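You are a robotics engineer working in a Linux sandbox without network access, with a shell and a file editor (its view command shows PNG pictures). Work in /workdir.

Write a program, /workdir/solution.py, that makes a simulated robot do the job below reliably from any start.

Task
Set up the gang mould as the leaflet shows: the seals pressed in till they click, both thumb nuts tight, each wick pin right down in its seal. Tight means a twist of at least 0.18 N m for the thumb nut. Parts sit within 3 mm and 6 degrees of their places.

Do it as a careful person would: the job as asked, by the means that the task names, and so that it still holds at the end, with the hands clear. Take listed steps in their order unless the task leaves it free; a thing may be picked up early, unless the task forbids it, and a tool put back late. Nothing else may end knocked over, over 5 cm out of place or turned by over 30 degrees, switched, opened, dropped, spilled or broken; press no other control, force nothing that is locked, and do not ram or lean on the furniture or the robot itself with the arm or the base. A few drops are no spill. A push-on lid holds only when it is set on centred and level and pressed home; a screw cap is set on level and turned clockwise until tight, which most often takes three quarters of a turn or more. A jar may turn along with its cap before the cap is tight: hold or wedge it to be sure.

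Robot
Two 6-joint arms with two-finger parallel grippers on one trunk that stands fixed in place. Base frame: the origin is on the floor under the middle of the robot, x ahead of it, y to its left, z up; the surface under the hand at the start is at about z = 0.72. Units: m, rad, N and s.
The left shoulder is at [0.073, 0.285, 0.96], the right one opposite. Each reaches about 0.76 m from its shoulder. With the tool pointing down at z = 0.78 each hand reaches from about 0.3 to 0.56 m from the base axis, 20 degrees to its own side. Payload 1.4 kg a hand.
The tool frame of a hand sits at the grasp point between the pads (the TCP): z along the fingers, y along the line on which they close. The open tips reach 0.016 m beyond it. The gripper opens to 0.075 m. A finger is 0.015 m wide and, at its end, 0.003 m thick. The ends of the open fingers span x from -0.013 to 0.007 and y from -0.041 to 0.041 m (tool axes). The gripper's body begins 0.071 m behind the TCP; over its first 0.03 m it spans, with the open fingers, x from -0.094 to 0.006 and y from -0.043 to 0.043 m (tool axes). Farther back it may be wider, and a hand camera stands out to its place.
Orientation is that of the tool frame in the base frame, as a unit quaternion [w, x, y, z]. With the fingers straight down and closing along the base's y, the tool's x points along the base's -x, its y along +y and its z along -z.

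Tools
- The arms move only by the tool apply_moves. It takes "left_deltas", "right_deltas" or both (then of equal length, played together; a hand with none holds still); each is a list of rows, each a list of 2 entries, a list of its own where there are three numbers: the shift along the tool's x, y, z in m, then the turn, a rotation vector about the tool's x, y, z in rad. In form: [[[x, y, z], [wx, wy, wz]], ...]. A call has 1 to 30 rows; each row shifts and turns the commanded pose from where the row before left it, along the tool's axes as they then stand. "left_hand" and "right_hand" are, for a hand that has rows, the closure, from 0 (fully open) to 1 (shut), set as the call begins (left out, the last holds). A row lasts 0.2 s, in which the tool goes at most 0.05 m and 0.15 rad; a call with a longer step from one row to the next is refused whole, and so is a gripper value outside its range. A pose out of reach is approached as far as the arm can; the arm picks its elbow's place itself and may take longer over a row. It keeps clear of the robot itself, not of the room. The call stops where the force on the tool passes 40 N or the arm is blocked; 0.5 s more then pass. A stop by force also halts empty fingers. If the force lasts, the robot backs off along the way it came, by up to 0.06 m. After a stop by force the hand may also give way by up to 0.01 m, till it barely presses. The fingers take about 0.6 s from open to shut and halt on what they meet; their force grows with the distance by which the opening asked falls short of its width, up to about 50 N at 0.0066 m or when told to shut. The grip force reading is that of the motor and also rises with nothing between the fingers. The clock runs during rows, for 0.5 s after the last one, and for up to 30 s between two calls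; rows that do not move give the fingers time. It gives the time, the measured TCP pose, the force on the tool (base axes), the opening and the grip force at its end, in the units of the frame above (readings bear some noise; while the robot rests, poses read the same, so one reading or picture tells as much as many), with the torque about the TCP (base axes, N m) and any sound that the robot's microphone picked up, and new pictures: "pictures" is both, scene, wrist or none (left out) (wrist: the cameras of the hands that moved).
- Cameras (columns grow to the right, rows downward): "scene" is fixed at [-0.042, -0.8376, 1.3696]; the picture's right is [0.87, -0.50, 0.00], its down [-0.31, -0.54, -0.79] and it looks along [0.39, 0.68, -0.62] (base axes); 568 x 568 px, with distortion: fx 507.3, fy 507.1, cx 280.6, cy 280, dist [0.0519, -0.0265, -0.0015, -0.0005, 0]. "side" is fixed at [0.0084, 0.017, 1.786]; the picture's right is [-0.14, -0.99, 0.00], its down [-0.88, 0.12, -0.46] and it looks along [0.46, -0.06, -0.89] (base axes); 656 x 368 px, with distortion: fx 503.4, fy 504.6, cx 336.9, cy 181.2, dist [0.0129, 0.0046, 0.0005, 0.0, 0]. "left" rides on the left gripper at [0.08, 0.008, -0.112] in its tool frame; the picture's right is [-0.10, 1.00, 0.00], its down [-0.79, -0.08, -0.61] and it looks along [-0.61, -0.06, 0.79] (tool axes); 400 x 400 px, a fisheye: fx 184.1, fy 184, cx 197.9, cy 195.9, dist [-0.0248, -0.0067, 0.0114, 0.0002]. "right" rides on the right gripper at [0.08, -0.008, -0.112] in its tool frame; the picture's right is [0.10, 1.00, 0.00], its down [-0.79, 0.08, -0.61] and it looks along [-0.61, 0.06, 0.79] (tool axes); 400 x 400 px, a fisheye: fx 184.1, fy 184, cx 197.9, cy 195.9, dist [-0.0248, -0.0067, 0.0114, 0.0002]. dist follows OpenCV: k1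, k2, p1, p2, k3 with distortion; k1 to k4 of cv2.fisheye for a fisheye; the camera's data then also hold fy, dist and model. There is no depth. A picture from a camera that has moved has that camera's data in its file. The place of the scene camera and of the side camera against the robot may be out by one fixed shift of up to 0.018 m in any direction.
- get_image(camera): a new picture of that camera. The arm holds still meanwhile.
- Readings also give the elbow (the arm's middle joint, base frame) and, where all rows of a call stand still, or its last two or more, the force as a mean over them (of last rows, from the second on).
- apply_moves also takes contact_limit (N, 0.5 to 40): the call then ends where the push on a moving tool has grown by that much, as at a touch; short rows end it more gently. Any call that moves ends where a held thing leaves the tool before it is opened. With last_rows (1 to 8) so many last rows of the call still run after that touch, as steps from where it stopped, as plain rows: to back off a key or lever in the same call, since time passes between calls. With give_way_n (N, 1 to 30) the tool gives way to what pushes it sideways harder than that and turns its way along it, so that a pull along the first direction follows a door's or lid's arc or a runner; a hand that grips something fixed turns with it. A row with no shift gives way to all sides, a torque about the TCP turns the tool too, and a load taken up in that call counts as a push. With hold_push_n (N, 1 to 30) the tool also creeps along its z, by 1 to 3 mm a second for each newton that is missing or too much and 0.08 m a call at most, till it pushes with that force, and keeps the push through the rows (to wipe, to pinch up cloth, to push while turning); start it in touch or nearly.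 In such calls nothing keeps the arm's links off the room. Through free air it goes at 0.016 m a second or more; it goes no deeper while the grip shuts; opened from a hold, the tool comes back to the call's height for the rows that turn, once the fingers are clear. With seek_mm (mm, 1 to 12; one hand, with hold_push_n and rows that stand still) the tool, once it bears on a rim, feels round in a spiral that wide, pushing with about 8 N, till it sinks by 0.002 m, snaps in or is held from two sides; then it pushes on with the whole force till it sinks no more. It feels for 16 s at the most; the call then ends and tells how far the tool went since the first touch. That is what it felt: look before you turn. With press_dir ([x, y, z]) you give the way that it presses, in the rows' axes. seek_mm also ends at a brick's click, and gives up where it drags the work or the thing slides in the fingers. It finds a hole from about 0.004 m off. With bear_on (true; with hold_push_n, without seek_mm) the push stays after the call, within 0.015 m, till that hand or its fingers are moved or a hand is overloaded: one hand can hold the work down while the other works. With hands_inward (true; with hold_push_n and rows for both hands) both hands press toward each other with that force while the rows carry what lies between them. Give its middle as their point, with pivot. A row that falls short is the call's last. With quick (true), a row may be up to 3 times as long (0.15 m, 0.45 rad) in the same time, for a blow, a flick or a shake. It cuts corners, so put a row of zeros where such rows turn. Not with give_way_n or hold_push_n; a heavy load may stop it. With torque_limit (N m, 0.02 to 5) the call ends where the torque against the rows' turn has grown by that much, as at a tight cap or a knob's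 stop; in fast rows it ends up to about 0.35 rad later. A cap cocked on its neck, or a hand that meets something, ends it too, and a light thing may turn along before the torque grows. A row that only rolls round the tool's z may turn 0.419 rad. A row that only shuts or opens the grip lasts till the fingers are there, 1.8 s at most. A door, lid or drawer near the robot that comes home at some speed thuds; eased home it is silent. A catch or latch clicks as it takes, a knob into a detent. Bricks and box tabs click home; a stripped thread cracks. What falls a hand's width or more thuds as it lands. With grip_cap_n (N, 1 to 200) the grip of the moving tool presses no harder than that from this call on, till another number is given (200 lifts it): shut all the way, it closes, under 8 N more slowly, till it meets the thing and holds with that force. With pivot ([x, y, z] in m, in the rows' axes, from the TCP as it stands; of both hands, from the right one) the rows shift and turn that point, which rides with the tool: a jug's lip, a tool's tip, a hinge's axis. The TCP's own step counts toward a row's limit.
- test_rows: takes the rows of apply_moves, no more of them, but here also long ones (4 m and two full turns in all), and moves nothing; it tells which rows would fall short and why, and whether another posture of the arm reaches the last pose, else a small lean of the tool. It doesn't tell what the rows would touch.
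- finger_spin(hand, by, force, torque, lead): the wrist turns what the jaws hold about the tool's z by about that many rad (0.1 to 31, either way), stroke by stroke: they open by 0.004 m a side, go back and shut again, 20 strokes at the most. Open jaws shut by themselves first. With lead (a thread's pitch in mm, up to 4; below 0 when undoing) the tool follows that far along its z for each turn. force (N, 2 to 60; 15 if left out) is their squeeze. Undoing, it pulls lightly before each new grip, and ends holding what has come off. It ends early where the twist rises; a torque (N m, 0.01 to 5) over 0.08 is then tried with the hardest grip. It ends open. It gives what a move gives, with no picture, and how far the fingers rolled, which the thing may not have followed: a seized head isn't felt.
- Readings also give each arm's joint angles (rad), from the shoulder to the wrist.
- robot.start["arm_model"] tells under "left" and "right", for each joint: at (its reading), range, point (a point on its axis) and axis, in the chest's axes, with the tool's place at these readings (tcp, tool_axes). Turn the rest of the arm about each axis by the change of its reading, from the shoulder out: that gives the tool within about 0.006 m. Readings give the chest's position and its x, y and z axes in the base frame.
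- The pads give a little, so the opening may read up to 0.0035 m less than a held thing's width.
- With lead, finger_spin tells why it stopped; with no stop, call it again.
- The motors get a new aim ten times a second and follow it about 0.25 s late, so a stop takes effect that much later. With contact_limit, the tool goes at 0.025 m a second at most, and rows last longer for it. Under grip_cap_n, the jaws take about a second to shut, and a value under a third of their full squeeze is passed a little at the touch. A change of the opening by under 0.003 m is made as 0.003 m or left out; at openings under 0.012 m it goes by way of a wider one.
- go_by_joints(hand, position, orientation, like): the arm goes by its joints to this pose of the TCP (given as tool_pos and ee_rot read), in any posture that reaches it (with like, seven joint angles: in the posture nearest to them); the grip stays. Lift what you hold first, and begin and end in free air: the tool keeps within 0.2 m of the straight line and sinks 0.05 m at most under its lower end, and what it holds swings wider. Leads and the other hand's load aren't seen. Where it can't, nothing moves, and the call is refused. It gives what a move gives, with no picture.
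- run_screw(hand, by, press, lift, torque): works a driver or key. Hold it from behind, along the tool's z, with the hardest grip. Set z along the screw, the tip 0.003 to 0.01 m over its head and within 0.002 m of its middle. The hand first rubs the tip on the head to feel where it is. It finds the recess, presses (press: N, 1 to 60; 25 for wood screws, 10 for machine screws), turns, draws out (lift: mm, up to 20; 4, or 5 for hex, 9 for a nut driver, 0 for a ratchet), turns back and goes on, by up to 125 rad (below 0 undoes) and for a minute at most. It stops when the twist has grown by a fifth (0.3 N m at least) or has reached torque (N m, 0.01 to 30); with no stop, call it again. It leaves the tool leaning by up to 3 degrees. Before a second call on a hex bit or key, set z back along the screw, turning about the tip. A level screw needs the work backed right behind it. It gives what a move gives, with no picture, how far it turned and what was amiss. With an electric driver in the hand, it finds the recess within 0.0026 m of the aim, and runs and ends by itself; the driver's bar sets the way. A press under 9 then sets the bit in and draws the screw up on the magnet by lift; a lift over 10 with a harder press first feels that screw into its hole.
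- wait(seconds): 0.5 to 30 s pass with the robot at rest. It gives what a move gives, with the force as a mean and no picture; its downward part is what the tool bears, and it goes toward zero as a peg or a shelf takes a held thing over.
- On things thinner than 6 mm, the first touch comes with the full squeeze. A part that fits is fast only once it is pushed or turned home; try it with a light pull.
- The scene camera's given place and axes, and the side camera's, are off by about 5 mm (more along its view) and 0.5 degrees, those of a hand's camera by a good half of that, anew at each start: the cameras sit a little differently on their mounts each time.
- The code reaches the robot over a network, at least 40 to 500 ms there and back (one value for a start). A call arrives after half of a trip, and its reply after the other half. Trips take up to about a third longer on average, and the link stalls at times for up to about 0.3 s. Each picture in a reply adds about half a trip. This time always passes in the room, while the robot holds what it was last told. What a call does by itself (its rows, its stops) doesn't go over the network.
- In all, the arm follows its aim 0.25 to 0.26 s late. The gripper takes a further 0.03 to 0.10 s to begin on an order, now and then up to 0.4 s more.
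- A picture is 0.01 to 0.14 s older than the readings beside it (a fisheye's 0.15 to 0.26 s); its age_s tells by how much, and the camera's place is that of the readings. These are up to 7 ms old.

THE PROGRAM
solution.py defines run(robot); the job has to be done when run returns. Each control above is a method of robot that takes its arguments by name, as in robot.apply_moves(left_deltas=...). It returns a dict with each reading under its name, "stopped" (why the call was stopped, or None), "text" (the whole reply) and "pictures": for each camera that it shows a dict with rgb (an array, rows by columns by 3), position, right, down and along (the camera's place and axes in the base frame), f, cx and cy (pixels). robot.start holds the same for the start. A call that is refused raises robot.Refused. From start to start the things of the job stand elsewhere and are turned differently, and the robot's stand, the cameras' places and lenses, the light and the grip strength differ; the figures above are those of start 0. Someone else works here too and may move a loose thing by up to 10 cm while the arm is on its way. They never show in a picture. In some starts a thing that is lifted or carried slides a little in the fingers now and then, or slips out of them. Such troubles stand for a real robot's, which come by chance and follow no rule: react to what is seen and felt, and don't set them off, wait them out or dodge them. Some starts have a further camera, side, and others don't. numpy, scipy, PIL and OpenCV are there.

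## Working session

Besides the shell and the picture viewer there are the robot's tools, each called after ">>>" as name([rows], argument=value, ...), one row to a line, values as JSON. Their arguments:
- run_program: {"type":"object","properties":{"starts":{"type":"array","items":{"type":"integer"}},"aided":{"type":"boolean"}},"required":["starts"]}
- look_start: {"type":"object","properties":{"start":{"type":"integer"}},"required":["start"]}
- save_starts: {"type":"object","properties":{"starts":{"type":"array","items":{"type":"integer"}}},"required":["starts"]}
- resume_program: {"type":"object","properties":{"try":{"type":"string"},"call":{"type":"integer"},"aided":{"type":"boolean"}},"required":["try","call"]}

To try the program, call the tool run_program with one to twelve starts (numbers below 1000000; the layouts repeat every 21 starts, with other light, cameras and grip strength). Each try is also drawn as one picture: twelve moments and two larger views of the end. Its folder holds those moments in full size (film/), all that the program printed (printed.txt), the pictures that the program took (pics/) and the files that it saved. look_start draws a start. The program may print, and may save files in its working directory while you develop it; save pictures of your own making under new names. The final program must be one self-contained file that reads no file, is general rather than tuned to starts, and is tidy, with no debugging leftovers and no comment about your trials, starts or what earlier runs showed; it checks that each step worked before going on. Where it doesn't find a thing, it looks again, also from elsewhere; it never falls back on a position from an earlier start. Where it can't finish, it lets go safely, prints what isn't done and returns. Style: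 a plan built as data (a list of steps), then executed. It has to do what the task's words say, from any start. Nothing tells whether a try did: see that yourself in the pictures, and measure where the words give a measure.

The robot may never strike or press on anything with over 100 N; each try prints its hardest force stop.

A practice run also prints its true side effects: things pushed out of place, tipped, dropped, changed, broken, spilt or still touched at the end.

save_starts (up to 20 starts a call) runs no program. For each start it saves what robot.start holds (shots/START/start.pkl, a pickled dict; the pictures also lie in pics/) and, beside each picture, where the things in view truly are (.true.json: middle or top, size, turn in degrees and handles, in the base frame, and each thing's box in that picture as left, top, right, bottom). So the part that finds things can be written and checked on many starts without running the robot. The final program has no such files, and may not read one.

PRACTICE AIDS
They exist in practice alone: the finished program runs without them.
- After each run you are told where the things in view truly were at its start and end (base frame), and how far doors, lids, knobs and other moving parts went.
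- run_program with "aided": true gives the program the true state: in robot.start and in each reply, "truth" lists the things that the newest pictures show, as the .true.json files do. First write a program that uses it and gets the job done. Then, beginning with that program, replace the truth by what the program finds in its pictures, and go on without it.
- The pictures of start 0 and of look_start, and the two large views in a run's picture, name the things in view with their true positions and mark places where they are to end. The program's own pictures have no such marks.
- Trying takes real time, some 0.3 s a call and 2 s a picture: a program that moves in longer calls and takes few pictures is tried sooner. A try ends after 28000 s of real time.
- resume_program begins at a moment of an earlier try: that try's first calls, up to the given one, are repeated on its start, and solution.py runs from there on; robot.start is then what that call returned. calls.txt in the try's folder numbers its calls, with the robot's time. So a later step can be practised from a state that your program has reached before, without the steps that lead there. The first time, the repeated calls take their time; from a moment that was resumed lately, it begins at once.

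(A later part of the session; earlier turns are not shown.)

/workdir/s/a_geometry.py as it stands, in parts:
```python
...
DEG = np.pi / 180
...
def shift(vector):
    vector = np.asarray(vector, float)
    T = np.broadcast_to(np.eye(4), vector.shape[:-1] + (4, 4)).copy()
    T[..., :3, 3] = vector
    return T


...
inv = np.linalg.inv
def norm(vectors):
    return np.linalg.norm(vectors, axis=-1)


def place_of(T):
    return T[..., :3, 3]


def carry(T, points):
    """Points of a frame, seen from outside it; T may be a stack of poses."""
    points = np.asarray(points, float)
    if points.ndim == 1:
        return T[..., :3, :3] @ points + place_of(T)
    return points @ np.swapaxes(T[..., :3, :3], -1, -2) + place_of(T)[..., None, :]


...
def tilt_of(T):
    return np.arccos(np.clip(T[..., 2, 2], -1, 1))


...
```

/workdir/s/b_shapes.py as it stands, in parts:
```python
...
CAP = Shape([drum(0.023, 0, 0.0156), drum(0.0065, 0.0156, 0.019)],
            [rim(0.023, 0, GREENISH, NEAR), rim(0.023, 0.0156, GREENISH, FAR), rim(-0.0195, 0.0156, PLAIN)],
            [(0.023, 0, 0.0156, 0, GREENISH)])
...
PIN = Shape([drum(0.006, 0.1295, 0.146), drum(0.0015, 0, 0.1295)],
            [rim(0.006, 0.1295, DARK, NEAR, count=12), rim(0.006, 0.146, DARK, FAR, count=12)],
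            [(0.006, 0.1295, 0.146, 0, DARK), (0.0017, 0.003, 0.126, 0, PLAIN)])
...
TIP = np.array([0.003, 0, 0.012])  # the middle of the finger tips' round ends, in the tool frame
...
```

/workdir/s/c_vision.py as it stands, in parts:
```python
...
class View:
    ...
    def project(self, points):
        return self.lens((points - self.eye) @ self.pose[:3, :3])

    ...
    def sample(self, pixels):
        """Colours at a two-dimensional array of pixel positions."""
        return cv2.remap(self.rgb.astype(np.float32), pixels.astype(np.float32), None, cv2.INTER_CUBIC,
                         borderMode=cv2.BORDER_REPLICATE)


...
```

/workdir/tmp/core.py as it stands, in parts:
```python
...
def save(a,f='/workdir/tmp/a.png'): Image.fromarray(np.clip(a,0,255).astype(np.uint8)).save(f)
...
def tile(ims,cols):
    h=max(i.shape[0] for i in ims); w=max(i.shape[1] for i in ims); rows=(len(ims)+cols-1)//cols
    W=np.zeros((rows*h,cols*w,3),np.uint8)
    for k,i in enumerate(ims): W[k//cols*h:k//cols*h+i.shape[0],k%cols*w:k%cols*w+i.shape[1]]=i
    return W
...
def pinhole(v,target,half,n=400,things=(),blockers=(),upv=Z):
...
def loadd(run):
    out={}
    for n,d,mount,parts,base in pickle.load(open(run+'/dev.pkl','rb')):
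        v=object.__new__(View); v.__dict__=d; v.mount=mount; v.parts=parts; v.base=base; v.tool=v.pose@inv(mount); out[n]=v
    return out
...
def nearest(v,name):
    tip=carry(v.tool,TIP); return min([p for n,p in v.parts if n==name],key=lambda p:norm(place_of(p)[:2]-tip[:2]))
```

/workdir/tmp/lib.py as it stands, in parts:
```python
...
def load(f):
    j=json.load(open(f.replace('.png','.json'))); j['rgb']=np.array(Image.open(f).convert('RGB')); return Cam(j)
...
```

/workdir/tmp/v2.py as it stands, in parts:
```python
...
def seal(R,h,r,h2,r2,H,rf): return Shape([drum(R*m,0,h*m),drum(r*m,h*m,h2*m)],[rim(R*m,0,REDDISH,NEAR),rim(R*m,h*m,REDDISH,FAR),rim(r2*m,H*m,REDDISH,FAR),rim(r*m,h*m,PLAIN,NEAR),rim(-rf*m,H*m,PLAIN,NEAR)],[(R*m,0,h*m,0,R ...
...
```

View /workdir/tmp/a.png

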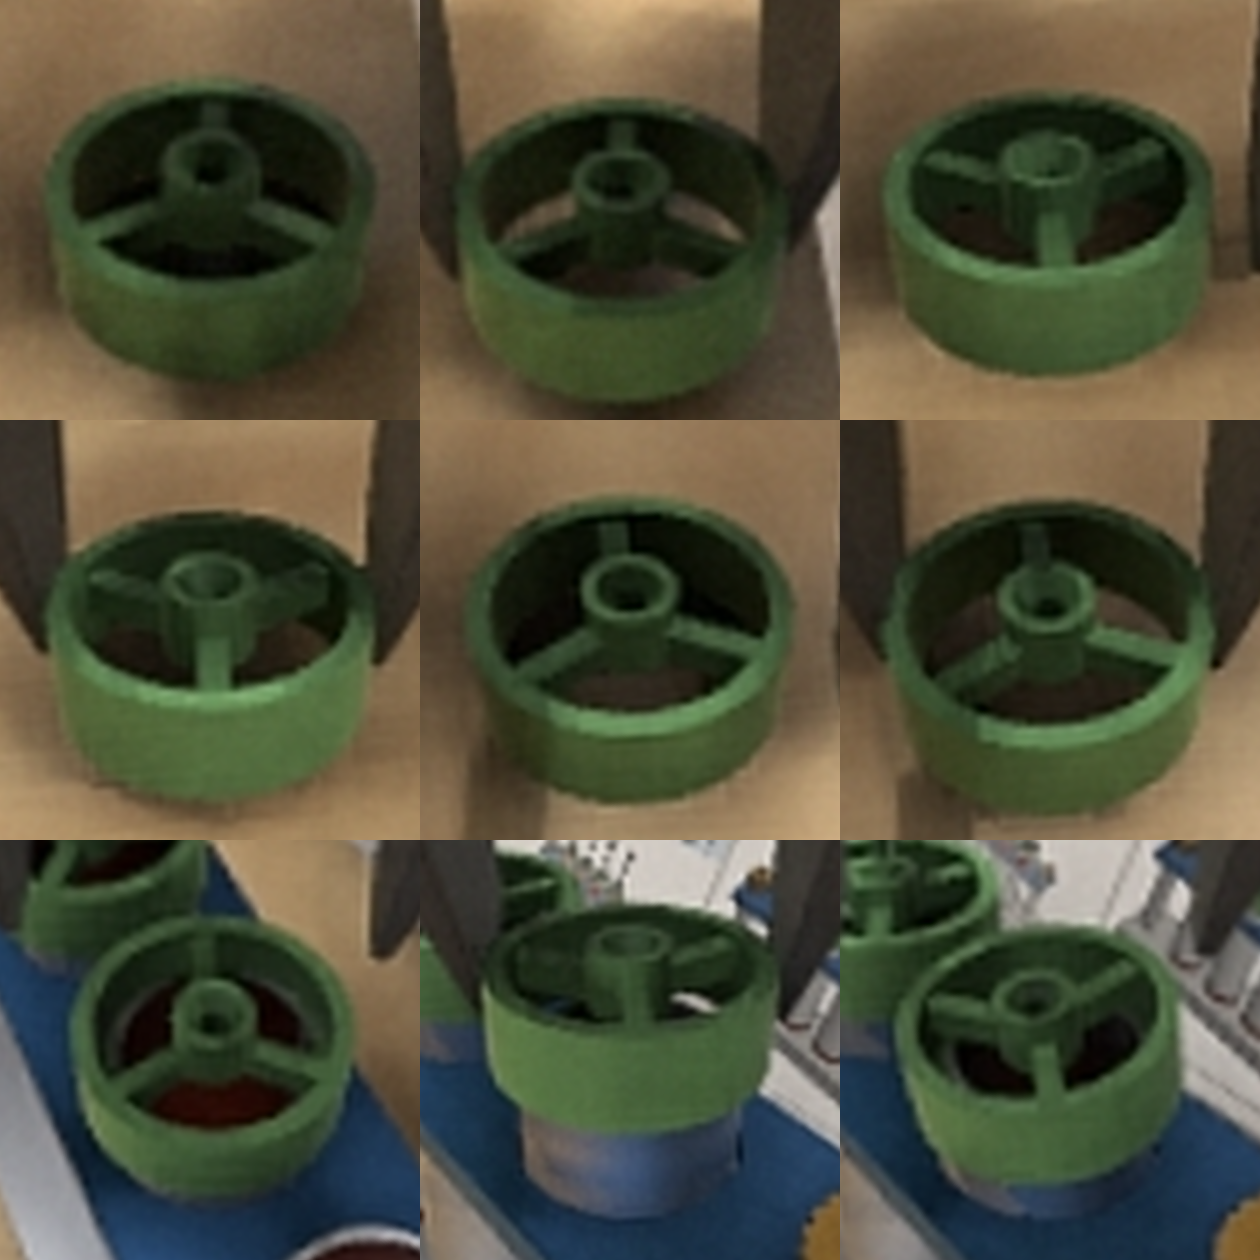

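```bash
cd /workdir && cat > tmp/p3.py <<'E'
exec(open('/workdir/tmp/core.py').read())
D=loadd('runs/016_start9')
L=pickle.load(open('runs/016_start9/log.pkl','rb'))
print(L[110][2]['truth'][0])
for n in sorted(D):
    v=D[n]; tip=carry(v.tool,TIP)
    T=[t for t in L[n][2].get('truth',[]) if ('cap' in t['name'] and (n<108 or n>218)) or ('pin' in t['name'] and 108<=n<=218)]
    if not T: continue
    g=v.base[:3,3]-np.array([.475,-.035,.72])
    t=min(T,key=lambda t:norm(np.array(t['centre'])+g+(.06*Z if 'pin' in t['name'] else 0)-tip))
    p=nearest(v,'cap' if 'cap' in t['name'] else 'pin')
    print(n,t['name'],t['centre'],t['tilt'],t['yaw'],t['size'],'est',np.round(carry(p,[0,0,.073 if 'pin' in t['name'] else .0095])-g,4),np.round(tilt_of(p)/DEG,1))
ims=[]
for n in (221,228,230,235):
    v=D[n]; p=nearest(v,'cap')
    ims.append(pinhole(v,carry(p,[0,0,.01]),.035,320,[(CAP,p)]))
for n in (110,118,120,125,150,156,158,163):
    v=D[n]; p=nearest(v,'pin')
    ims.append(pinhole(v,carry(p,[0,0,.015]),.035,320,[(PIN,p)]))
save(tile(ims,4))
E
python tmp/p3.py
```

```text
{'name': 'mould tube', 'centre': [0.475, -0.062, 0.792], 'size': [0.046, 0.046, 0.104], 'yaw': 56.0, 'tilt': 0, 'foot_top_z': [0.74, 0.844]}
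18 centring cap [0.486, -0.396, 0.729] 0 -82.0 [0.046, 0.046, 0.019] est [ 0.4989 -0.3949  0.7295] 0.0
22 centring cap [0.263, -0.065, 0.729] 0 -88.0 [0.046, 0.046, 0.019] est [ 0.2648 -0.0726  0.7295] 0.0
24 centring cap [0.263, -0.065, 0.729] 0 -88.0 [0.046, 0.046, 0.019] est [ 0.2643 -0.0742  0.7285] 0.0
29 centring cap [0.258, -0.064, 0.739] 0 -89.0 [0.046, 0.046, 0.019] est [ 0.2587 -0.0758  0.7396] 0.5
31 centring cap [0.468, 0.044, 0.87] 0 -37.0 [0.046, 0.046, 0.019] est [0.467  0.0438 0.8689] 0.3
36 centring cap [0.474, 0.047, 0.86] 0 -36.0 [0.046, 0.046, 0.019] est [0.4718 0.0461 0.8594] 0.1
45 centring cap [0.474, 0.046, 0.846] 0 -37.0 [0.046, 0.046, 0.019] est [0.4722 0.046  0.8435] 0.0
48 centring cap [0.402, -0.477, 0.729] 0 43.0 [0.046, 0.046, 0.019] est [ 0.4187 -0.4796  0.7295] 0.0
50 centring cap [0.402, -0.477, 0.729] 0 43.0 [0.046, 0.046, 0.019] est [ 0.4162 -0.4812  0.7285] 0.0
58 centring cap [0.399, -0.475, 0.735] 1 43.0 [0.046, 0.046, 0.019] est [ 0.4135 -0.4778  0.7344] 0.8
60 centring cap [0.474, -0.007, 0.873] 1 115.0 [0.046, 0.046, 0.019] est [ 0.4737 -0.0067  0.8726] 0.9
65 centring cap [0.474, -0.008, 0.862] 1 115.0 [0.046, 0.046, 0.019] est [ 0.4745 -0.0087  0.8613] 0.5
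74 centring cap [0.474, -0.007, 0.846] 0 106.0 [0.046, 0.046, 0.019] est [ 0.4741 -0.008   0.8435] 0.0
76 centring cap [0.486, -0.396, 0.729] 0 -82.0 [0.046, 0.046, 0.019] est [ 0.4989 -0.3949  0.7295] 0.0
78 centring cap [0.486, -0.396, 0.729] 0 -82.0 [0.046, 0.046, 0.019] est [ 0.4979 -0.3975  0.7282] 0.0
86 centring cap [0.482, -0.393, 0.735] 1 -82.0 [0.046, 0.046, 0.019] est [ 0.4946 -0.3946  0.7336] 1.0
88 centring cap [0.473, -0.061, 0.875] 1 70.0 [0.046, 0.046, 0.019] est [ 0.4747 -0.06    0.8738] 0.7
93 centring cap [0.474, -0.061, 0.859] 1 71.0 [0.046, 0.046, 0.019] est [ 0.4759 -0.0611  0.8589] 0.4
97 centring cap [0.474, -0.062, 0.86] 1 71.0 [0.046, 0.046, 0.019] est [ 0.476  -0.0621  0.8588] 0.4
106 centring cap [0.474, -0.061, 0.846] 0 71.0 [0.046, 0.046, 0.019] est [ 0.4759 -0.062   0.8435] 0.0
108 wick pin [0.559, -0.266, 0.797] 1 -90.0 [0.013, 0.013, 0.146] est [ 0.5669 -0.2625  0.797 ] 0.0
110 wick pin [0.559, -0.266, 0.797] 1 -90.0 [0.013, 0.013, 0.146] est [ 0.5646 -0.2628  0.7969] 0.0
118 wick pin [0.559, -0.264, 0.838] 1 -90.0 [0.013, 0.013, 0.146] est [ 0.561  -0.2627  0.8346] 0.9
120 wick pin [0.476, 0.051, 0.948] 2 -52.0 [0.013, 0.013, 0.146] est [0.471  0.0465 0.9484] 0.9
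125 wick pin [0.477, 0.052, 0.929] 1 -52.0 [0.013, 0.013, 0.146] est [0.4728 0.0455 0.9295] 0.3
130 wick pin [0.478, 0.053, 0.928] 2 -53.0 [0.013, 0.013, 0.146] est [0.473  0.0461 0.9288] 0.3
146 wick pin [0.466, 0.045, 0.808] 8 -53.0 [0.013, 0.013, 0.146] est [0.4722 0.046  0.808 ] 0.0
148 wick pin [0.559, -0.312, 0.797] 1 -90.0 [0.013, 0.013, 0.146] est [ 0.5685 -0.3081  0.797 ] 0.0
150 wick pin [0.559, -0.312, 0.797] 1 -90.0 [0.013, 0.013, 0.146] est [ 0.5661 -0.3094  0.7967] 0.0
156 wick pin [0.558, -0.311, 0.837] 1 -90.0 [0.013, 0.013, 0.146] est [ 0.563  -0.3088  0.8337] 0.9
158 wick pin [0.476, -0.004, 0.945] 1 -62.0 [0.013, 0.013, 0.146] est [ 0.4737 -0.0087  0.9452] 0.7
163 wick pin [0.477, -0.004, 0.929] 1 -63.0 [0.013, 0.013, 0.146] est [ 0.4738 -0.0089  0.9293] 0.3
168 wick pin [0.479, -0.003, 0.931] 2 -63.0 [0.013, 0.013, 0.146] est [ 0.4749 -0.0078  0.9313] 0.1
181 wick pin [0.466, -0.01, 0.808] 7 -66.0 [0.013, 0.013, 0.146] est [ 0.4741 -0.008   0.808 ] 0.0
183 wick pin [0.56, -0.357, 0.797] 1 -90.0 [0.013, 0.013, 0.146] est [ 0.5711 -0.3524  0.797 ] 0.0
185 wick pin [0.56, -0.357, 0.797] 1 -90.0 [0.013, 0.013, 0.146] est [ 0.5663 -0.3547  0.7964] 0.0
192 wick pin [0.56, -0.358, 0.834] 0 -90.0 [0.013, 0.013, 0.146] est [ 0.5661 -0.3528  0.8326] 0.9
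194 wick pin [0.479, -0.058, 0.937] 0 -52.0 [0.013, 0.013, 0.146] est [ 0.4772 -0.0611  0.9387] 0.8
199 wick pin [0.477, -0.057, 0.929] 0 -52.0 [0.013, 0.013, 0.146] est [ 0.4759 -0.0615  0.9309] 0.3
204 wick pin [0.479, -0.058, 0.928] 1 -52.0 [0.013, 0.013, 0.146] est [ 0.4772 -0.0625  0.9288] 0.2
217 wick pin [0.481, -0.055, 0.823] 3 -51.0 [0.013, 0.013, 0.146] est [ 0.4759 -0.062   0.808 ] 0.0
219 centring cap [0.636, -0.354, 0.729] 0 35.0 [0.046, 0.046, 0.019] est [ 0.6462 -0.3481  0.7295] 0.0
221 centring cap [0.636, -0.354, 0.729] 0 35.0 [0.046, 0.046, 0.019] est [ 0.6439 -0.3474  0.726 ] 0.0
228 centring cap [0.632, -0.352, 0.734] 1 36.0 [0.046, 0.046, 0.019] est [ 0.6433 -0.3454  0.7292] 1.0
230 centring cap [0.475, -0.115, 0.872] 0 117.0 [0.046, 0.046, 0.019] est [ 0.4782 -0.1132  0.871 ] 0.7
235 centring cap [0.472, -0.115, 0.856] 1 117.0 [0.046, 0.046, 0.019] est [ 0.4759 -0.1155  0.8553] 0.5
240 centring cap [0.473, -0.117, 0.855] 3 117.0 [0.046, 0.046, 0.019] est [ 0.4761 -0.1171  0.8551] 0.6
253 centring cap [0.473, -0.116, 0.847] 9 119.0 [0.046, 0.046, 0.019] est [ 0.4778 -0.116   0.8435] 0.0
```

View /workdir/tmp/a.png

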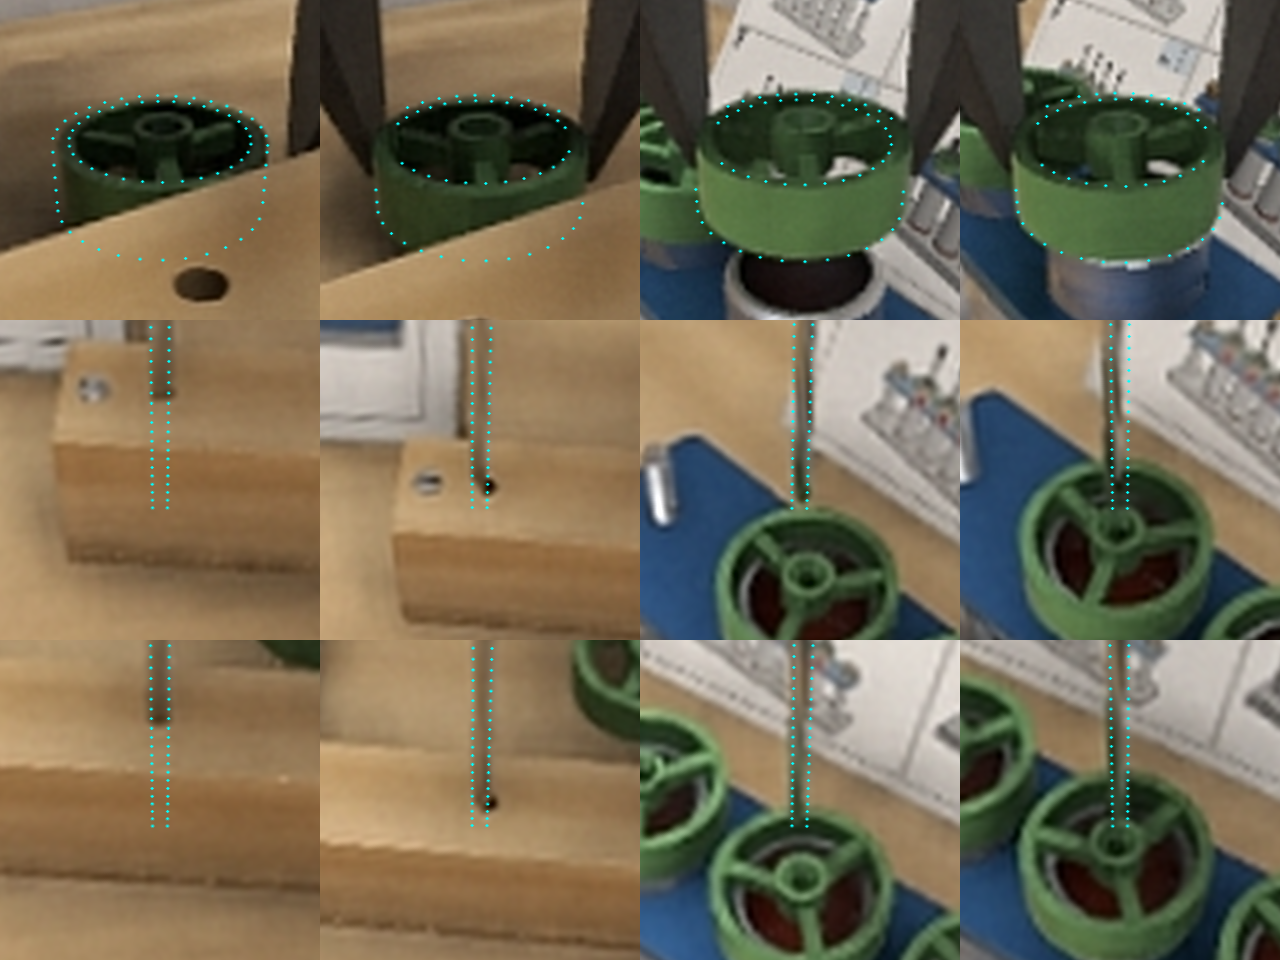

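```bash
cd /workdir && cat > tmp/p4.py <<'E'
exec(open('/workdir/tmp/core.py').read())
D=loadd('runs/016_start9')
ims=[]
for n in (108,110,118,130,150,156,168,185,192,204):
    v=D[n]; p=nearest(v,'pin')
    im=pinhole(v,carry(p,[0,0,.13]),.025,320)
    im=(255*(im/255.)**.6).astype(np.uint8)
    v2=pinhole(v,carry(p,[0,0,.13]),.025,320,[(PIN,p)]); m=(v2[...,0]<60)&(v2[...,2]>180); im[m]=(0,255,255)
    ims.append(im)
    print(n,np.round(carry(inv(v.tool)@p,[0,0,.1335])-TIP,4))
ims+= [cv2.resize(D[n].rgb[40:360,40:360],(320,320)) for n in (118,130)]
save(tile(ims,4))
E
python tmp/p4.py
```

```text
108 [ 0.0002 -0.0061  0.0382]
110 [-0.0005 -0.0028  0.0018]
118 [ 0.0017 -0.001   0.0015]
130 [-0.0018 -0.0019  0.0001]
150 [-0.0015 -0.0032  0.0004]
156 [ 0.003  -0.0007  0.0022]
168 [ 0.0007 -0.0009 -0.0006]
185 [ 0.0028 -0.0043  0.0015]
192 [0.0013 0.     0.0015]
204 [ 0.0006 -0.002   0.0021]
```

View /workdir/tmp/a.png

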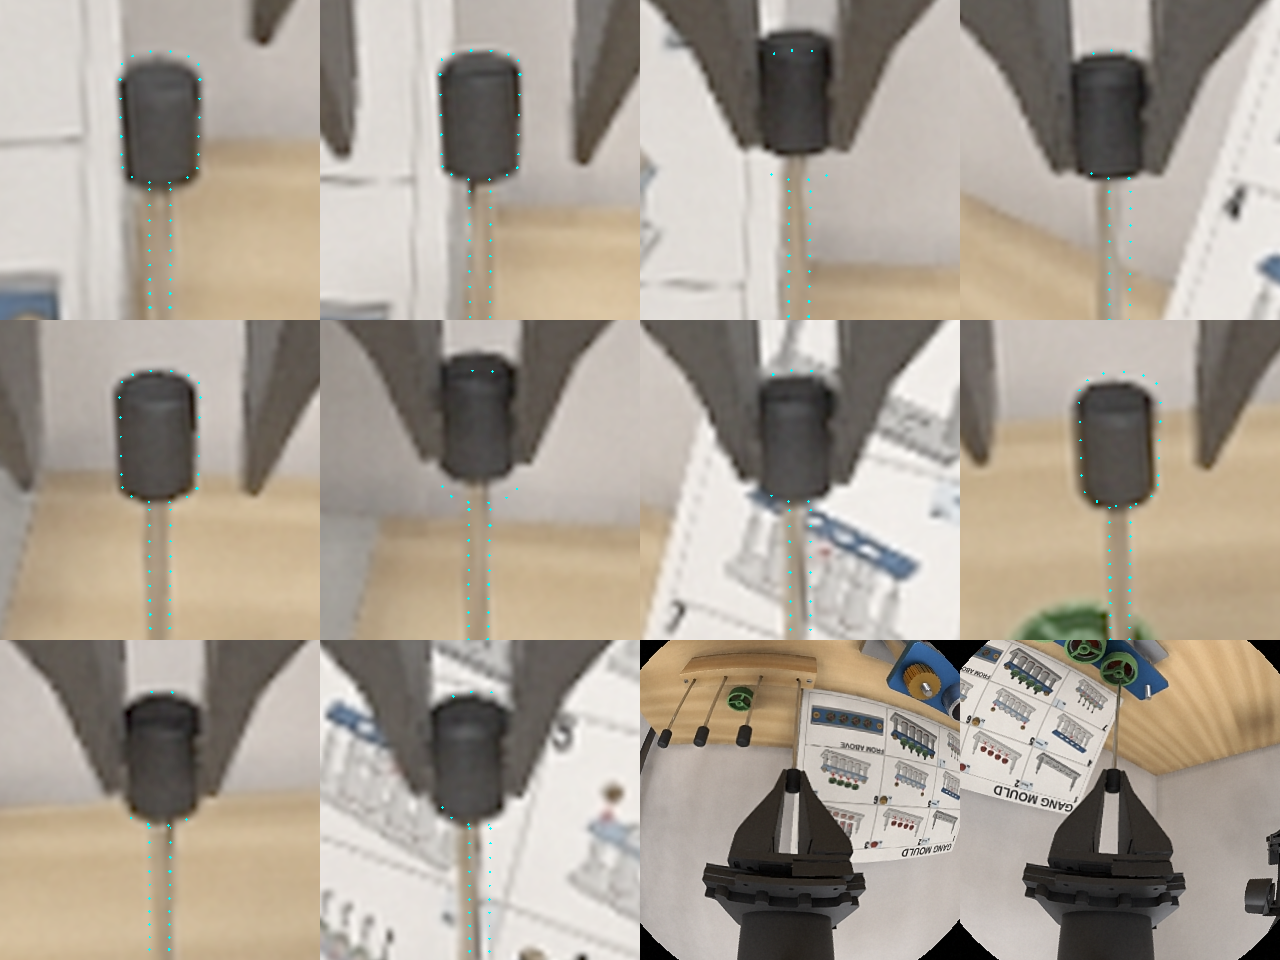

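```bash
cd /workdir && cat > tmp/p5.py <<'E'
exec(open('/workdir/tmp/core.py').read())
D=loadd('runs/016_start9')
ims=[]
for n in (110,118,120,125,130,150,156,158,163,168,185,192,194,199,204):
    v=D[n]; p=nearest(v,'pin')
    side=np.cross(p[:3,2],place_of(p)-v.eye); side/=norm(side)
    s=np.arange(.13,-.025,-.0003); u=np.arange(-.012,.012,.0003)
    P=place_of(p)+s[:,None,None]*p[:3,2]+u[None,:,None]*side
    im=v.sample(v.project(P)); im[np.argmin(abs(s)),:10]=(255,0,0); ims.append(np.clip(im,0,255).astype(np.uint8))
A=tile(ims,15)
D=loadd('runs/012_start9'); ims=[]
for n in sorted(D)[:12:2]:
    v=D[n]; p=nearest(v,'seal'); ims.append(pinhole(v,carry(p,[0,0,.012]),.025,200))
save(np.vstack([A[:,:1200],tile(ims,6)]))
E
python tmp/p5.py
```

```text
(no output)
```

View /workdir/tmp/a.png

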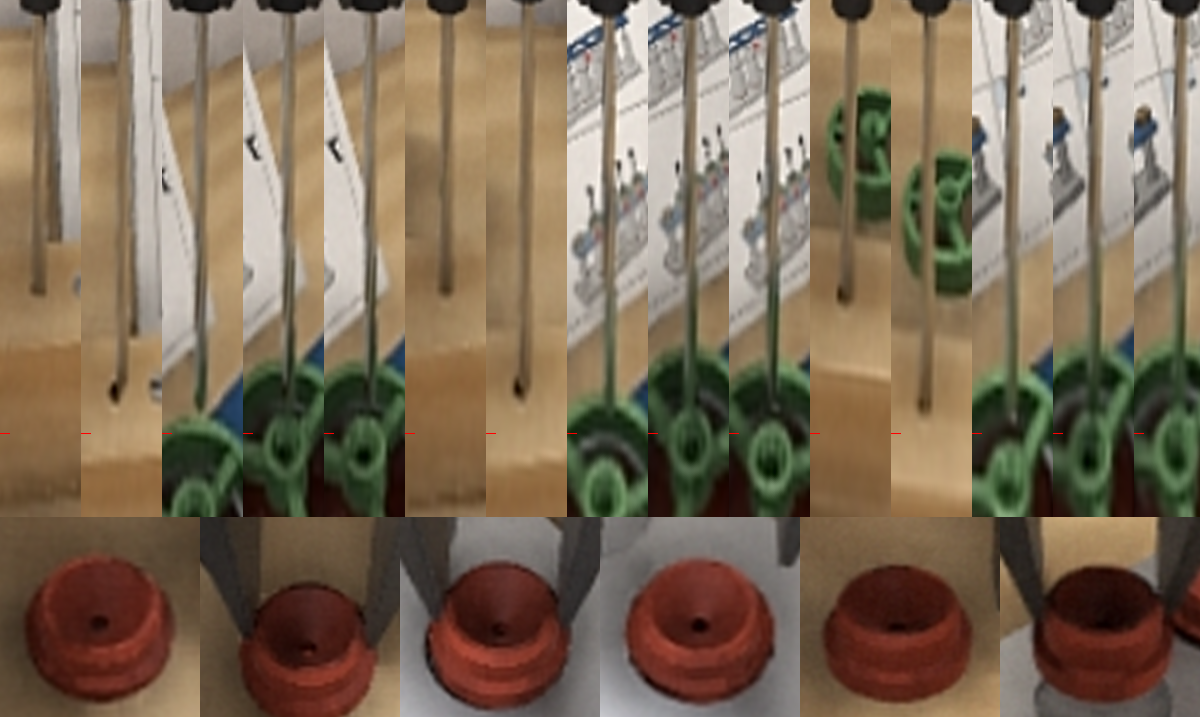

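```bash
cd /workdir
python - <<'E'
import json,glob
T=json.load(open('shots/9/pics/000_scene.true.json')) if glob.glob('shots/9/pics/000_scene.true.json') else None
print(glob.glob('shots/9/pics/*'))
print(type(T), T.keys() if isinstance(T,dict) else len(T))
for k,v in T.items():
    if k!='things': print(k,str(v)[:600])
print([t for t in T['things'] if 'pin' in t['name']][:1])
E
cat > tmp/p6.py <<'E'
exec(open('/workdir/tmp/core.py').read())
D=loadd('runs/016_start9'); L=pickle.load(open('runs/016_start9/log.pkl','rb'))
b=D[120].base
ims=[pinhole(D[n],carry(b,[.2,y,z]),.13,620) for n,y,z in ((146,.15,.13),(217,.1,.13))]
save(tile(ims,2))
for n in (146,181,217): print([ (t['centre'],t['foot_top_z'],t['tilt']) for t in L[n][2]['truth'] if 'pin' in t['name']])
E
python tmp/p6.py
```

```text
['shots/9/pics/000_scene.png', 'shots/9/pics/000_left.json', 'shots/9/pics/000_left.png', 'shots/9/pics/000_side.true.json', 'shots/9/pics/000_scene.json', 'shots/9/pics/000_scene.true.json', 'shots/9/pics/000_right.true.json', 'shots/9/pics/000_right.png', 'shots/9/pics/000_left.true.json', 'shots/9/pics/000_side.json', 'shots/9/pics/000_right.json', 'shots/9/pics/000_side.png']
<class 'dict'> dict_keys(['time_s', 'things'])
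time_s 0.0
[{'name': 'wick pin', 'centre': [0.559, -0.266, 0.797], 'size': [0.013, 0.013, 0.146], 'yaw': -90.0, 'tilt': 1, 'foot_top_z': [0.724, 0.87], 'box': [367, 269, 373, 283]}]
[([0.466, 0.045, 0.808], [0.734, 0.881], 8), ([0.559, -0.312, 0.797], [0.724, 0.87], 1), ([0.56, -0.357, 0.797], [0.724, 0.87], 1), ([0.561, -0.404, 0.797], [0.724, 0.87], 1)]
[([0.466, 0.045, 0.808], [0.734, 0.881], 8), ([0.466, -0.01, 0.808], [0.734, 0.881], 7), ([0.56, -0.357, 0.797], [0.724, 0.87], 1), ([0.561, -0.404, 0.797], [0.724, 0.87], 1)]
[([0.466, 0.046, 0.808], [0.734, 0.881], 8), ([0.466, -0.01, 0.808], [0.734, 0.881], 8), ([0.481, -0.055, 0.823], [0.75, 0.896], 3), ([0.561, -0.404, 0.797], [0.724, 0.87], 1)]
```

View /workdir/tmp/a.png

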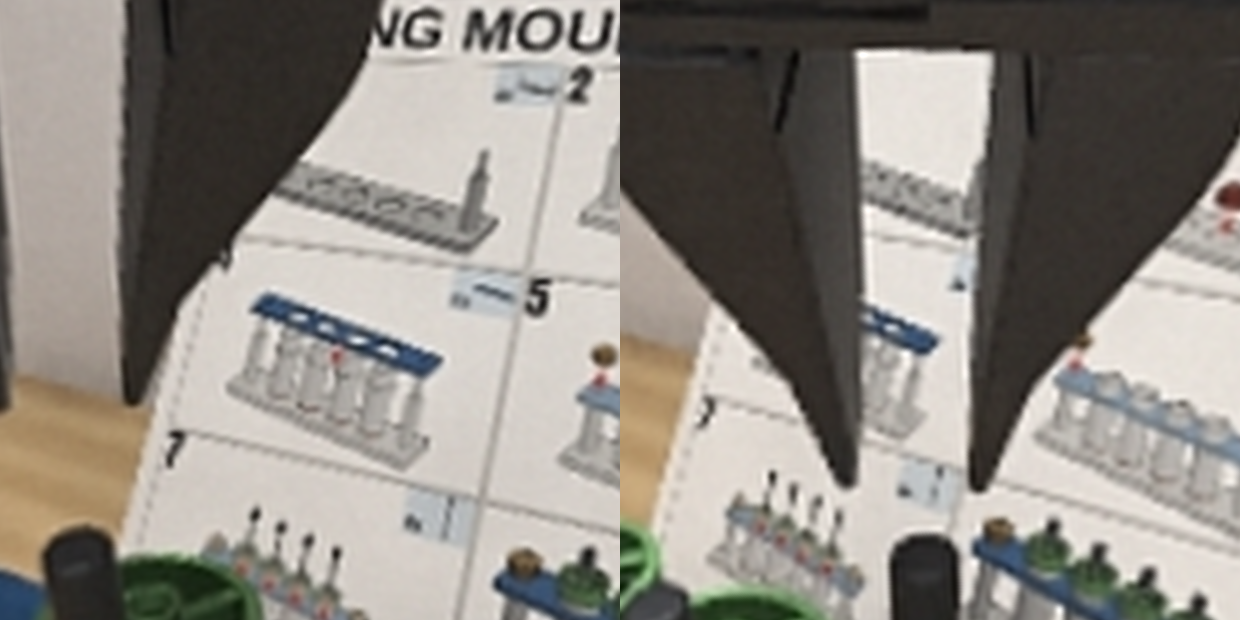

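```bash
cd /workdir && cat x/e2.py x/e4.py x/e5.py build.sh tmp/dry.py tmp/ed.py; grep -v 'settle\|^   look' runs/015_start9/notes.txt | cut -c1-200 | tail -42
```

```text
def tr(b, arm, name):
    t = [t for t in arm.reading.get('truth', []) if name in t['name']]
    return [(t['centre'], t['tilt']) for t in t if abs(t['centre'][0] - b.base[0, 3]) < .04 and abs(t['centre'][1] - b.base[1, 3]) < .15]
def main(robot):
    b = resumed(robot)
    if b is None:
        b = Handler(robot); b.survey(); checkpoint(b, 'surveyed')
    b.__class__ = Handler
    for a in b.arms: a.part = a.hold = None
    for kind, ys in ((SEALS, POCKETS), (TUBES, POCKETS), (PLATES, [0])):
      for y in ys:
        seat = b.base @ shift([0, y, kind.seat])
        if any(p.seated and p.kind is kind and norm(place_of(p.pose) - place_of(seat)) < .01 for p in b.parts): continue
        arm, goal = b.fetch(kind, seat); p = arm.part; foot = place_of(arm.hold)
        b.enter(arm, shift(kind.entry * Z) @ goal, min(kind.entry, .008)); foot = place_of(arm.hold)
        if kind is PLATES:
            for z in (.02, .01, 0):
                T = shift(z * Z) @ goal @ inv(arm.hold); arm.slide(T, .03); arm.wiggle(arm.joints_for(T), foot, 2., 1.2); b.height(arm, goal); b.measure_hold(arm)
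        b.height(arm, goal); q = arm.q
        for F in ((18, 22, 26, 30) if kind is SEALS else (5, 10, 15)):
            arm.press(q, foot, F); b.height(arm, goal)
            if 'snap' in arm.reading['text']: break
        b.let_go(arm); p.seated = True; p.pose = seat; v = b.look(arm); note(tr(b, arm, kind.name))
        m = fit([v], [(kind.shape, goal)], spread(.002, .002, .03, 1e-5), (3, 2, 1.5, 1), blockers=[o.body for o in b.parts if o is not p]); note('  seen', mm(six_of(inv(goal) @ m.pose)), f2(m.support))
        checkpoint(b, kind.name)
run = wrapped(main)
def main(robot):
    b = resumed(robot)
    for a in b.arms: a.command = a.aim; a.weight = 0.
    for p in b.parts:
        if p.seated: p.pose = b.base @ shift([0, carry(inv(b.base), place_of(p.pose))[1], p.kind.seat])
    kind = NUTS; seat = b.base @ shift([0, POSTS[0], kind.seat])
    arm, goal = b.fetch(kind, seat); p = arm.part
    b.enter(arm, shift(kind.entry * Z) @ goal, .008); foot = place_of(arm.hold)
    for z in (.015, .007, 0):
        T = shift(z * Z) @ goal @ inv(arm.hold); arm.slide(T, .03); arm.wiggle(arm.joints_for(T), foot, 2., .8); h = b.height(arm, goal)
        if h > z + .004: break
    arm.glide([arm.q]); checkpoint(b, 'nut on')
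    for k in range(6):
        h = b.height(arm, goal)
        yaws = yaw_of(arm.tool() @ arm.hold) - np.arange(1, 9) * 8 * DEG
        q = arm.joints_for(standing(*place_of(goal)[:2], goal[2, 3] + h, yaws) @ inv(arm.hold)); note(f2(arm.room(q)))
        arm.play(arm.pressing(q, foot, -2 * Z)); h = b.height(arm, goal); note('stroke', f2(yaw_of(arm.tool() @ arm.hold) / DEG), f2(yaws[-1] / DEG), arm.reading['right_moment'], mm(arm.aim - arm.q))
        arm.weight = 0; arm.glide([arm.q]); arm.open_to(.04); arm.send([STILL] * 2)
        q = arm.joints_for(standing(*place_of(goal)[:2], goal[2, 3] + h, yaws[::-1] + 8 * DEG) @ inv(arm.hold)); arm.play(q)
        if k % 2 == 1:
            part = arm.part; arm.part = None; part.pose = shift(h * Z) @ goal; v = b.look(arm); b.locate(part, v); note('seen', mm(place_of(part.pose) - place_of(goal))); arm.part = part
        arm.grip(25)
run = wrapped(main)
def main(robot):
    b = resumed(robot); arm = b.arms[1]; nut = arm.part
    b.let_go(arm, .01); seat = b.base @ shift([0, POSTS[0], NUTS.seat]); nut.pose = seat; nut.seated = True
    holds = grips(.0145); best = []
    for a in b.arms:
        c = b.rate(a, nut, holds, seat @ turn(2, YAWS), 0.004, NUTS.width + .012)
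        for k, row in enumerate(c):
            for i in range(len(YAWS)):
                for j in range(i + 3, min(i + 15, len(YAWS))):
                    best.append((row[i:j + 1].max() + 8 / (j - i), a, k, i, j))
    c, arm, k, i, j = min(best, key=lambda t: t[0]); note(c, arm.side, PITCHES[k] / DEG, YAWS[[i, j]] / DEG)
    tools = seat @ turn(2, np.linspace(YAWS[j], YAWS[i], int((j - i) * 10 / 17) + 2)) @ inv(holds[k])
    arm.open_to(NUTS.width + .012); b.travel(arm, tools[0] @ shift(-BACK_OFF * Z)); b.look(arm); arm.slide(tools[0]); b.look(arm); arm.slide(tools[0])
    q = arm.joints_for(tools); per = (q[-1] - q[-2]) / (YAWS[j] - YAWS[i]) * (len(q) - 1); note(f2(per)); high = 0; force = 15
    for n in range(36):
        arm.closure = 1.; arm.play(np.vstack([q[:1]] * 3 + [arm.pressing(q[1:], TIP, -1 * Z)]), grip_cap_n=force, quick=True)
        tq = arm.reading['right_moment'][2]
        note('stroke', n, force, f2(tq), arm.reading['right_moment'], mm(q[-1] - arm.q), mm(arm.opening), arm.reading['right_grasp_force'], arm.reading['clock'])
        if tq > .2:
            high += 1
            if high == 1: checkpoint(b, 'tight')
            if high > 7: break
            force = (15, 15, 20, 25, 30, 40, 200, 200)[high]
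        arm.open_to(NUTS.width + .012); arm.play(np.vstack([q[-1:], q[::-1]]), quick=True)
        if n % 6 == 0: b.look(arm)
    arm.open_to(NUTS.width + .012); arm.play(q[-1:], 2); b.look(arm)
run = wrapped(main)
#!/bin/bash
# build.sh            -> dev build of the full program;  build.sh x/foo.py -> experiment;  build.sh final -> clean program
cd /workdir
if [ "$1" = final ]; then cat s/[a-x]_*.py | grep -v '#D$' > solution.py
elif [ -z "$1" ]; then (cat s/[a-y]_*.py; echo 'run = wrapped(run)') > solution.py
else cat s/[a-y]_*.py "$@" > solution.py; fi
python -c "import ast;ast.parse(open('/workdir/solution.py').read())" && wc -l solution.py
# dry run from a checkpoint with an ideal arm and blind (always agreeing) vision: catches crashes, shows the chosen moves
import sys,pickle,os,numpy as np
src=open('/workdir/solution.py').read(); log=pickle.load(open('/workdir/runs/007_start9/log.pkl','rb')); os.makedirs('/workdir/tmp/rp',exist_ok=True); os.chdir('/workdir/tmp/rp'); open('notes.txt','w')
exec(src)
def fit(views,things,cov,scales,frame=None,blockers=()): return Match(things[0][1] if frame is None else frame,cov,100,1.)
def sight(*a,**k): return None
class Fake:
    class Refused(Exception): pass
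    start=dict(log[36][2]); start['clock']=float(sys.argv[1]) if sys.argv[1:] else 63.8
    last=dict(start); pics={**log[35][2]['pictures'],**[e for e in log[1:] if 'left' in e[2].get('pictures',{})][0][2]['pictures']}
    def __getattr__(s,name):
        def f(**kw):
            r=dict(s.last); r['stopped']=None; r['text']='heard: snap'; r['heard']='snap'
            for h in SHOULDER:
                if h+'_deltas' in kw:
                    fr=sys._getframe(2); arm=fr.f_locals['self']; T=forward(h,arm.aim)
                    if s.__dict__.get('more'): T=s.T
                    for row in kw[h+'_deltas']:
                        assert norm(row[0])<=.05 and norm(row[1])<=.15,row
                        T=T@rigid(np.r_[row[0],row[1]])
                    s.T=T; s.more=len(kw[h+'_deltas'])==30; names=[sys._getframe(k).f_code.co_name for k in range(2,6)]
                    if not {'press','wiggle'}&set(names):
                        x,y,z,w=Rotation.from_matrix(T[:3,:3]).as_quat(); r[h+'_ee_rot']=[w,x,y,z]; r[h+'_tool_pos']=place_of(T)
                    r['pictures']=s.pics; r['clock']+=.2*len(kw[h+'_deltas'])+.5
                    if arm.closure<1: r[h+'_gripper_width']=.075*(1-arm.closure)
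                    elif 'grip' in names:
                        for k in range(3,6):
                            if 'kind' in sys._getframe(k).f_locals: r[h+'_gripper_width']=sys._getframe(k).f_locals['kind'].width; break
            s.last=r; return r
        return f
run(Fake())
def sub(f,a,b,n=1):
    f='/workdir/s/'+f; s=open(f).read(); assert s.count(a)>=1,(f,a); open(f,'w').write(s.replace(a,b) if n==0 else s.replace(a,b,n))
def between(f,a,b,new):
    "replaces from the start of a up to (not including) b; b=None: to the end"
    f='/workdir/s/'+f; s=open(f).read(); i=s.index(a); j=len(s) if b is None else s.index(b,i+1); open(f,'w').write(s[:i]+new+s[j:])
resumed /workdir/runs/013_start9/ck/0387_725.50_nut-on.pkl 725.5
0.7587809338296171 right 5.0 [-50.  90.]
[-0.04, -0.1, 0.17, -0.01, -0.05, -0.96]
stroke 0 15 0.08 [0.07, -0.09, 0.08] [-5.5, -19.0, 24.4, -14.6, 9.8, -5.4] 29.5 14.9 743.3
stroke 1 15 0.1 [0.14, -0.11, 0.1] [-4.9, -20.9, 23.9, -10.5, 11.0, -6.1] 29.3 13.8 751.6
stroke 2 15 0.06 [0.06, -0.09, 0.06] [-5.7, -22.8, 27.0, -13.8, 7.0, -5.1] 28.9 14.8 758.9
stroke 3 15 0.1 [-0.02, 0.01, 0.1] [-0.5, -23.8, 34.7, -21.9, -0.0, -12.9] 29.6 15.9 766.0
stroke 4 15 0.11 [0.02, -0.08, 0.11] [-1.0, -19.6, 19.3, -8.3, -0.3, -8.0] 28.9 14.3 773.2
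stroke 5 15 0.1 [-0.04, 0.18, 0.1] [0.1, -19.3, 20.0, -4.7, 0.6, -9.4] 29.3 14.3 780.4
stroke 6 15 0.08 [0.03, -0.11, 0.08] [-1.2, -25.2, 30.4, -19.4, 0.4, -7.5] 29.5 15.1 787.7
stroke 7 15 0.11 [0.04, -0.09, 0.11] [0.2, -21.1, 18.5, -4.2, 0.9, -9.3] 28.9 11.2 796.1
stroke 8 15 0.09 [0.08, -0.19, 0.09] [-0.9, -28.6, 32.9, -19.8, -0.9, -12.2] 29.5 15.4 803.2
stroke 9 15 0.1 [0.06, 0.08, 0.1] [-0.9, -28.0, 29.9, -14.2, 1.6, -12.4] 29.3 13.6 810.2
stroke 10 15 0.11 [0.02, -0.11, 0.11] [0.0, -23.0, 25.7, -12.7, -4.4, -13.4] 28.9 13.0 817.3
stroke 11 15 0.09 [0.14, -0.22, 0.09] [0.3, -28.7, 37.0, -22.1, 0.3, -13.6] 29.3 13.4 824.7
stroke 12 15 0.08 [0.11, -0.07, 0.08] [0.3, -25.8, 29.8, -16.4, -1.3, -16.2] 28.9 12.5 831.9
stroke 13 15 0.08 [0.08, 0.0, 0.08] [0.8, -31.3, 34.2, -17.9, 1.9, -14.0] 29.3 11.4 840.5
stroke 14 15 0.08 [0.0, 0.15, 0.08] [-3.6, -19.9, 22.8, -9.8, 0.8, -12.7] 29.3 13.8 847.7
stroke 15 15 0.34 [0.04, -0.04, 0.34] [-0.8, -32.8, 33.3, -13.2, -2.7, -41.1] 28.9 13.7 855.0
== ck 429 t 855.0 tight
   ! 44 stopped in row 11 (right hand): the held thing left the tool; the commanded pose is now the measured one
Traceback (most recent call last):
  File "solution.py", line 1272, in run
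    try: main(rec)
         ~~~~^^^^^
  File "solution.py", line 1291, in main
    arm.closure = 1.; arm.play(np.vstack([q[:1]] * 3 + [arm.pressing(q[1:], TIP, -1 * Z)]), grip_cap_n=force, quick=True)
                      ~~~~~~~~^^^^^^^^^^^^^^^^^^^^^^^^^^^^^^^^^^^^^^^^^^^^^^^^^^^^^^^^^^^^^^^^^^^^^^^^^^^^^^^^^^^^^^^^^^^
  File "solution.py", line 577, in play
    raise Trouble(f"the {self.side} arm stopped: {halted}")
<run_path>.Trouble: the right arm stopped: stopped in row 11 (right hand): the held thing left the tool; the commanded pose is now the measured one

real 197 sim 862.4 calls 431
```

```bash
cd /workdir && cat > tmp/p7.py <<'E'
exec(open('/workdir/tmp/core.py').read())
D=loadd('runs/016_start9')
ims=[]
for n in (18,24,31,106,253,74):
    v=D[n]; rest=v.base@shift([-.135,0,0])
    u=np.arange(-.1,.1,.001); w=np.arange(.2,-.2,-.001)
    P=carry(rest,np.stack(np.broadcast_arrays(u[None,:],w[:,None],.012),-1).reshape(-1,3)).reshape(len(w),len(u),3)
    im=np.clip(v.sample(v.project(P)),0,255).astype(np.uint8); im[::50,:]=im[::50,:]//2; im[:,::50]=im[:,::50]//2; ims.append(im)
save(tile(ims,6))
E
python tmp/p7.py
```

```text
(no output)
```

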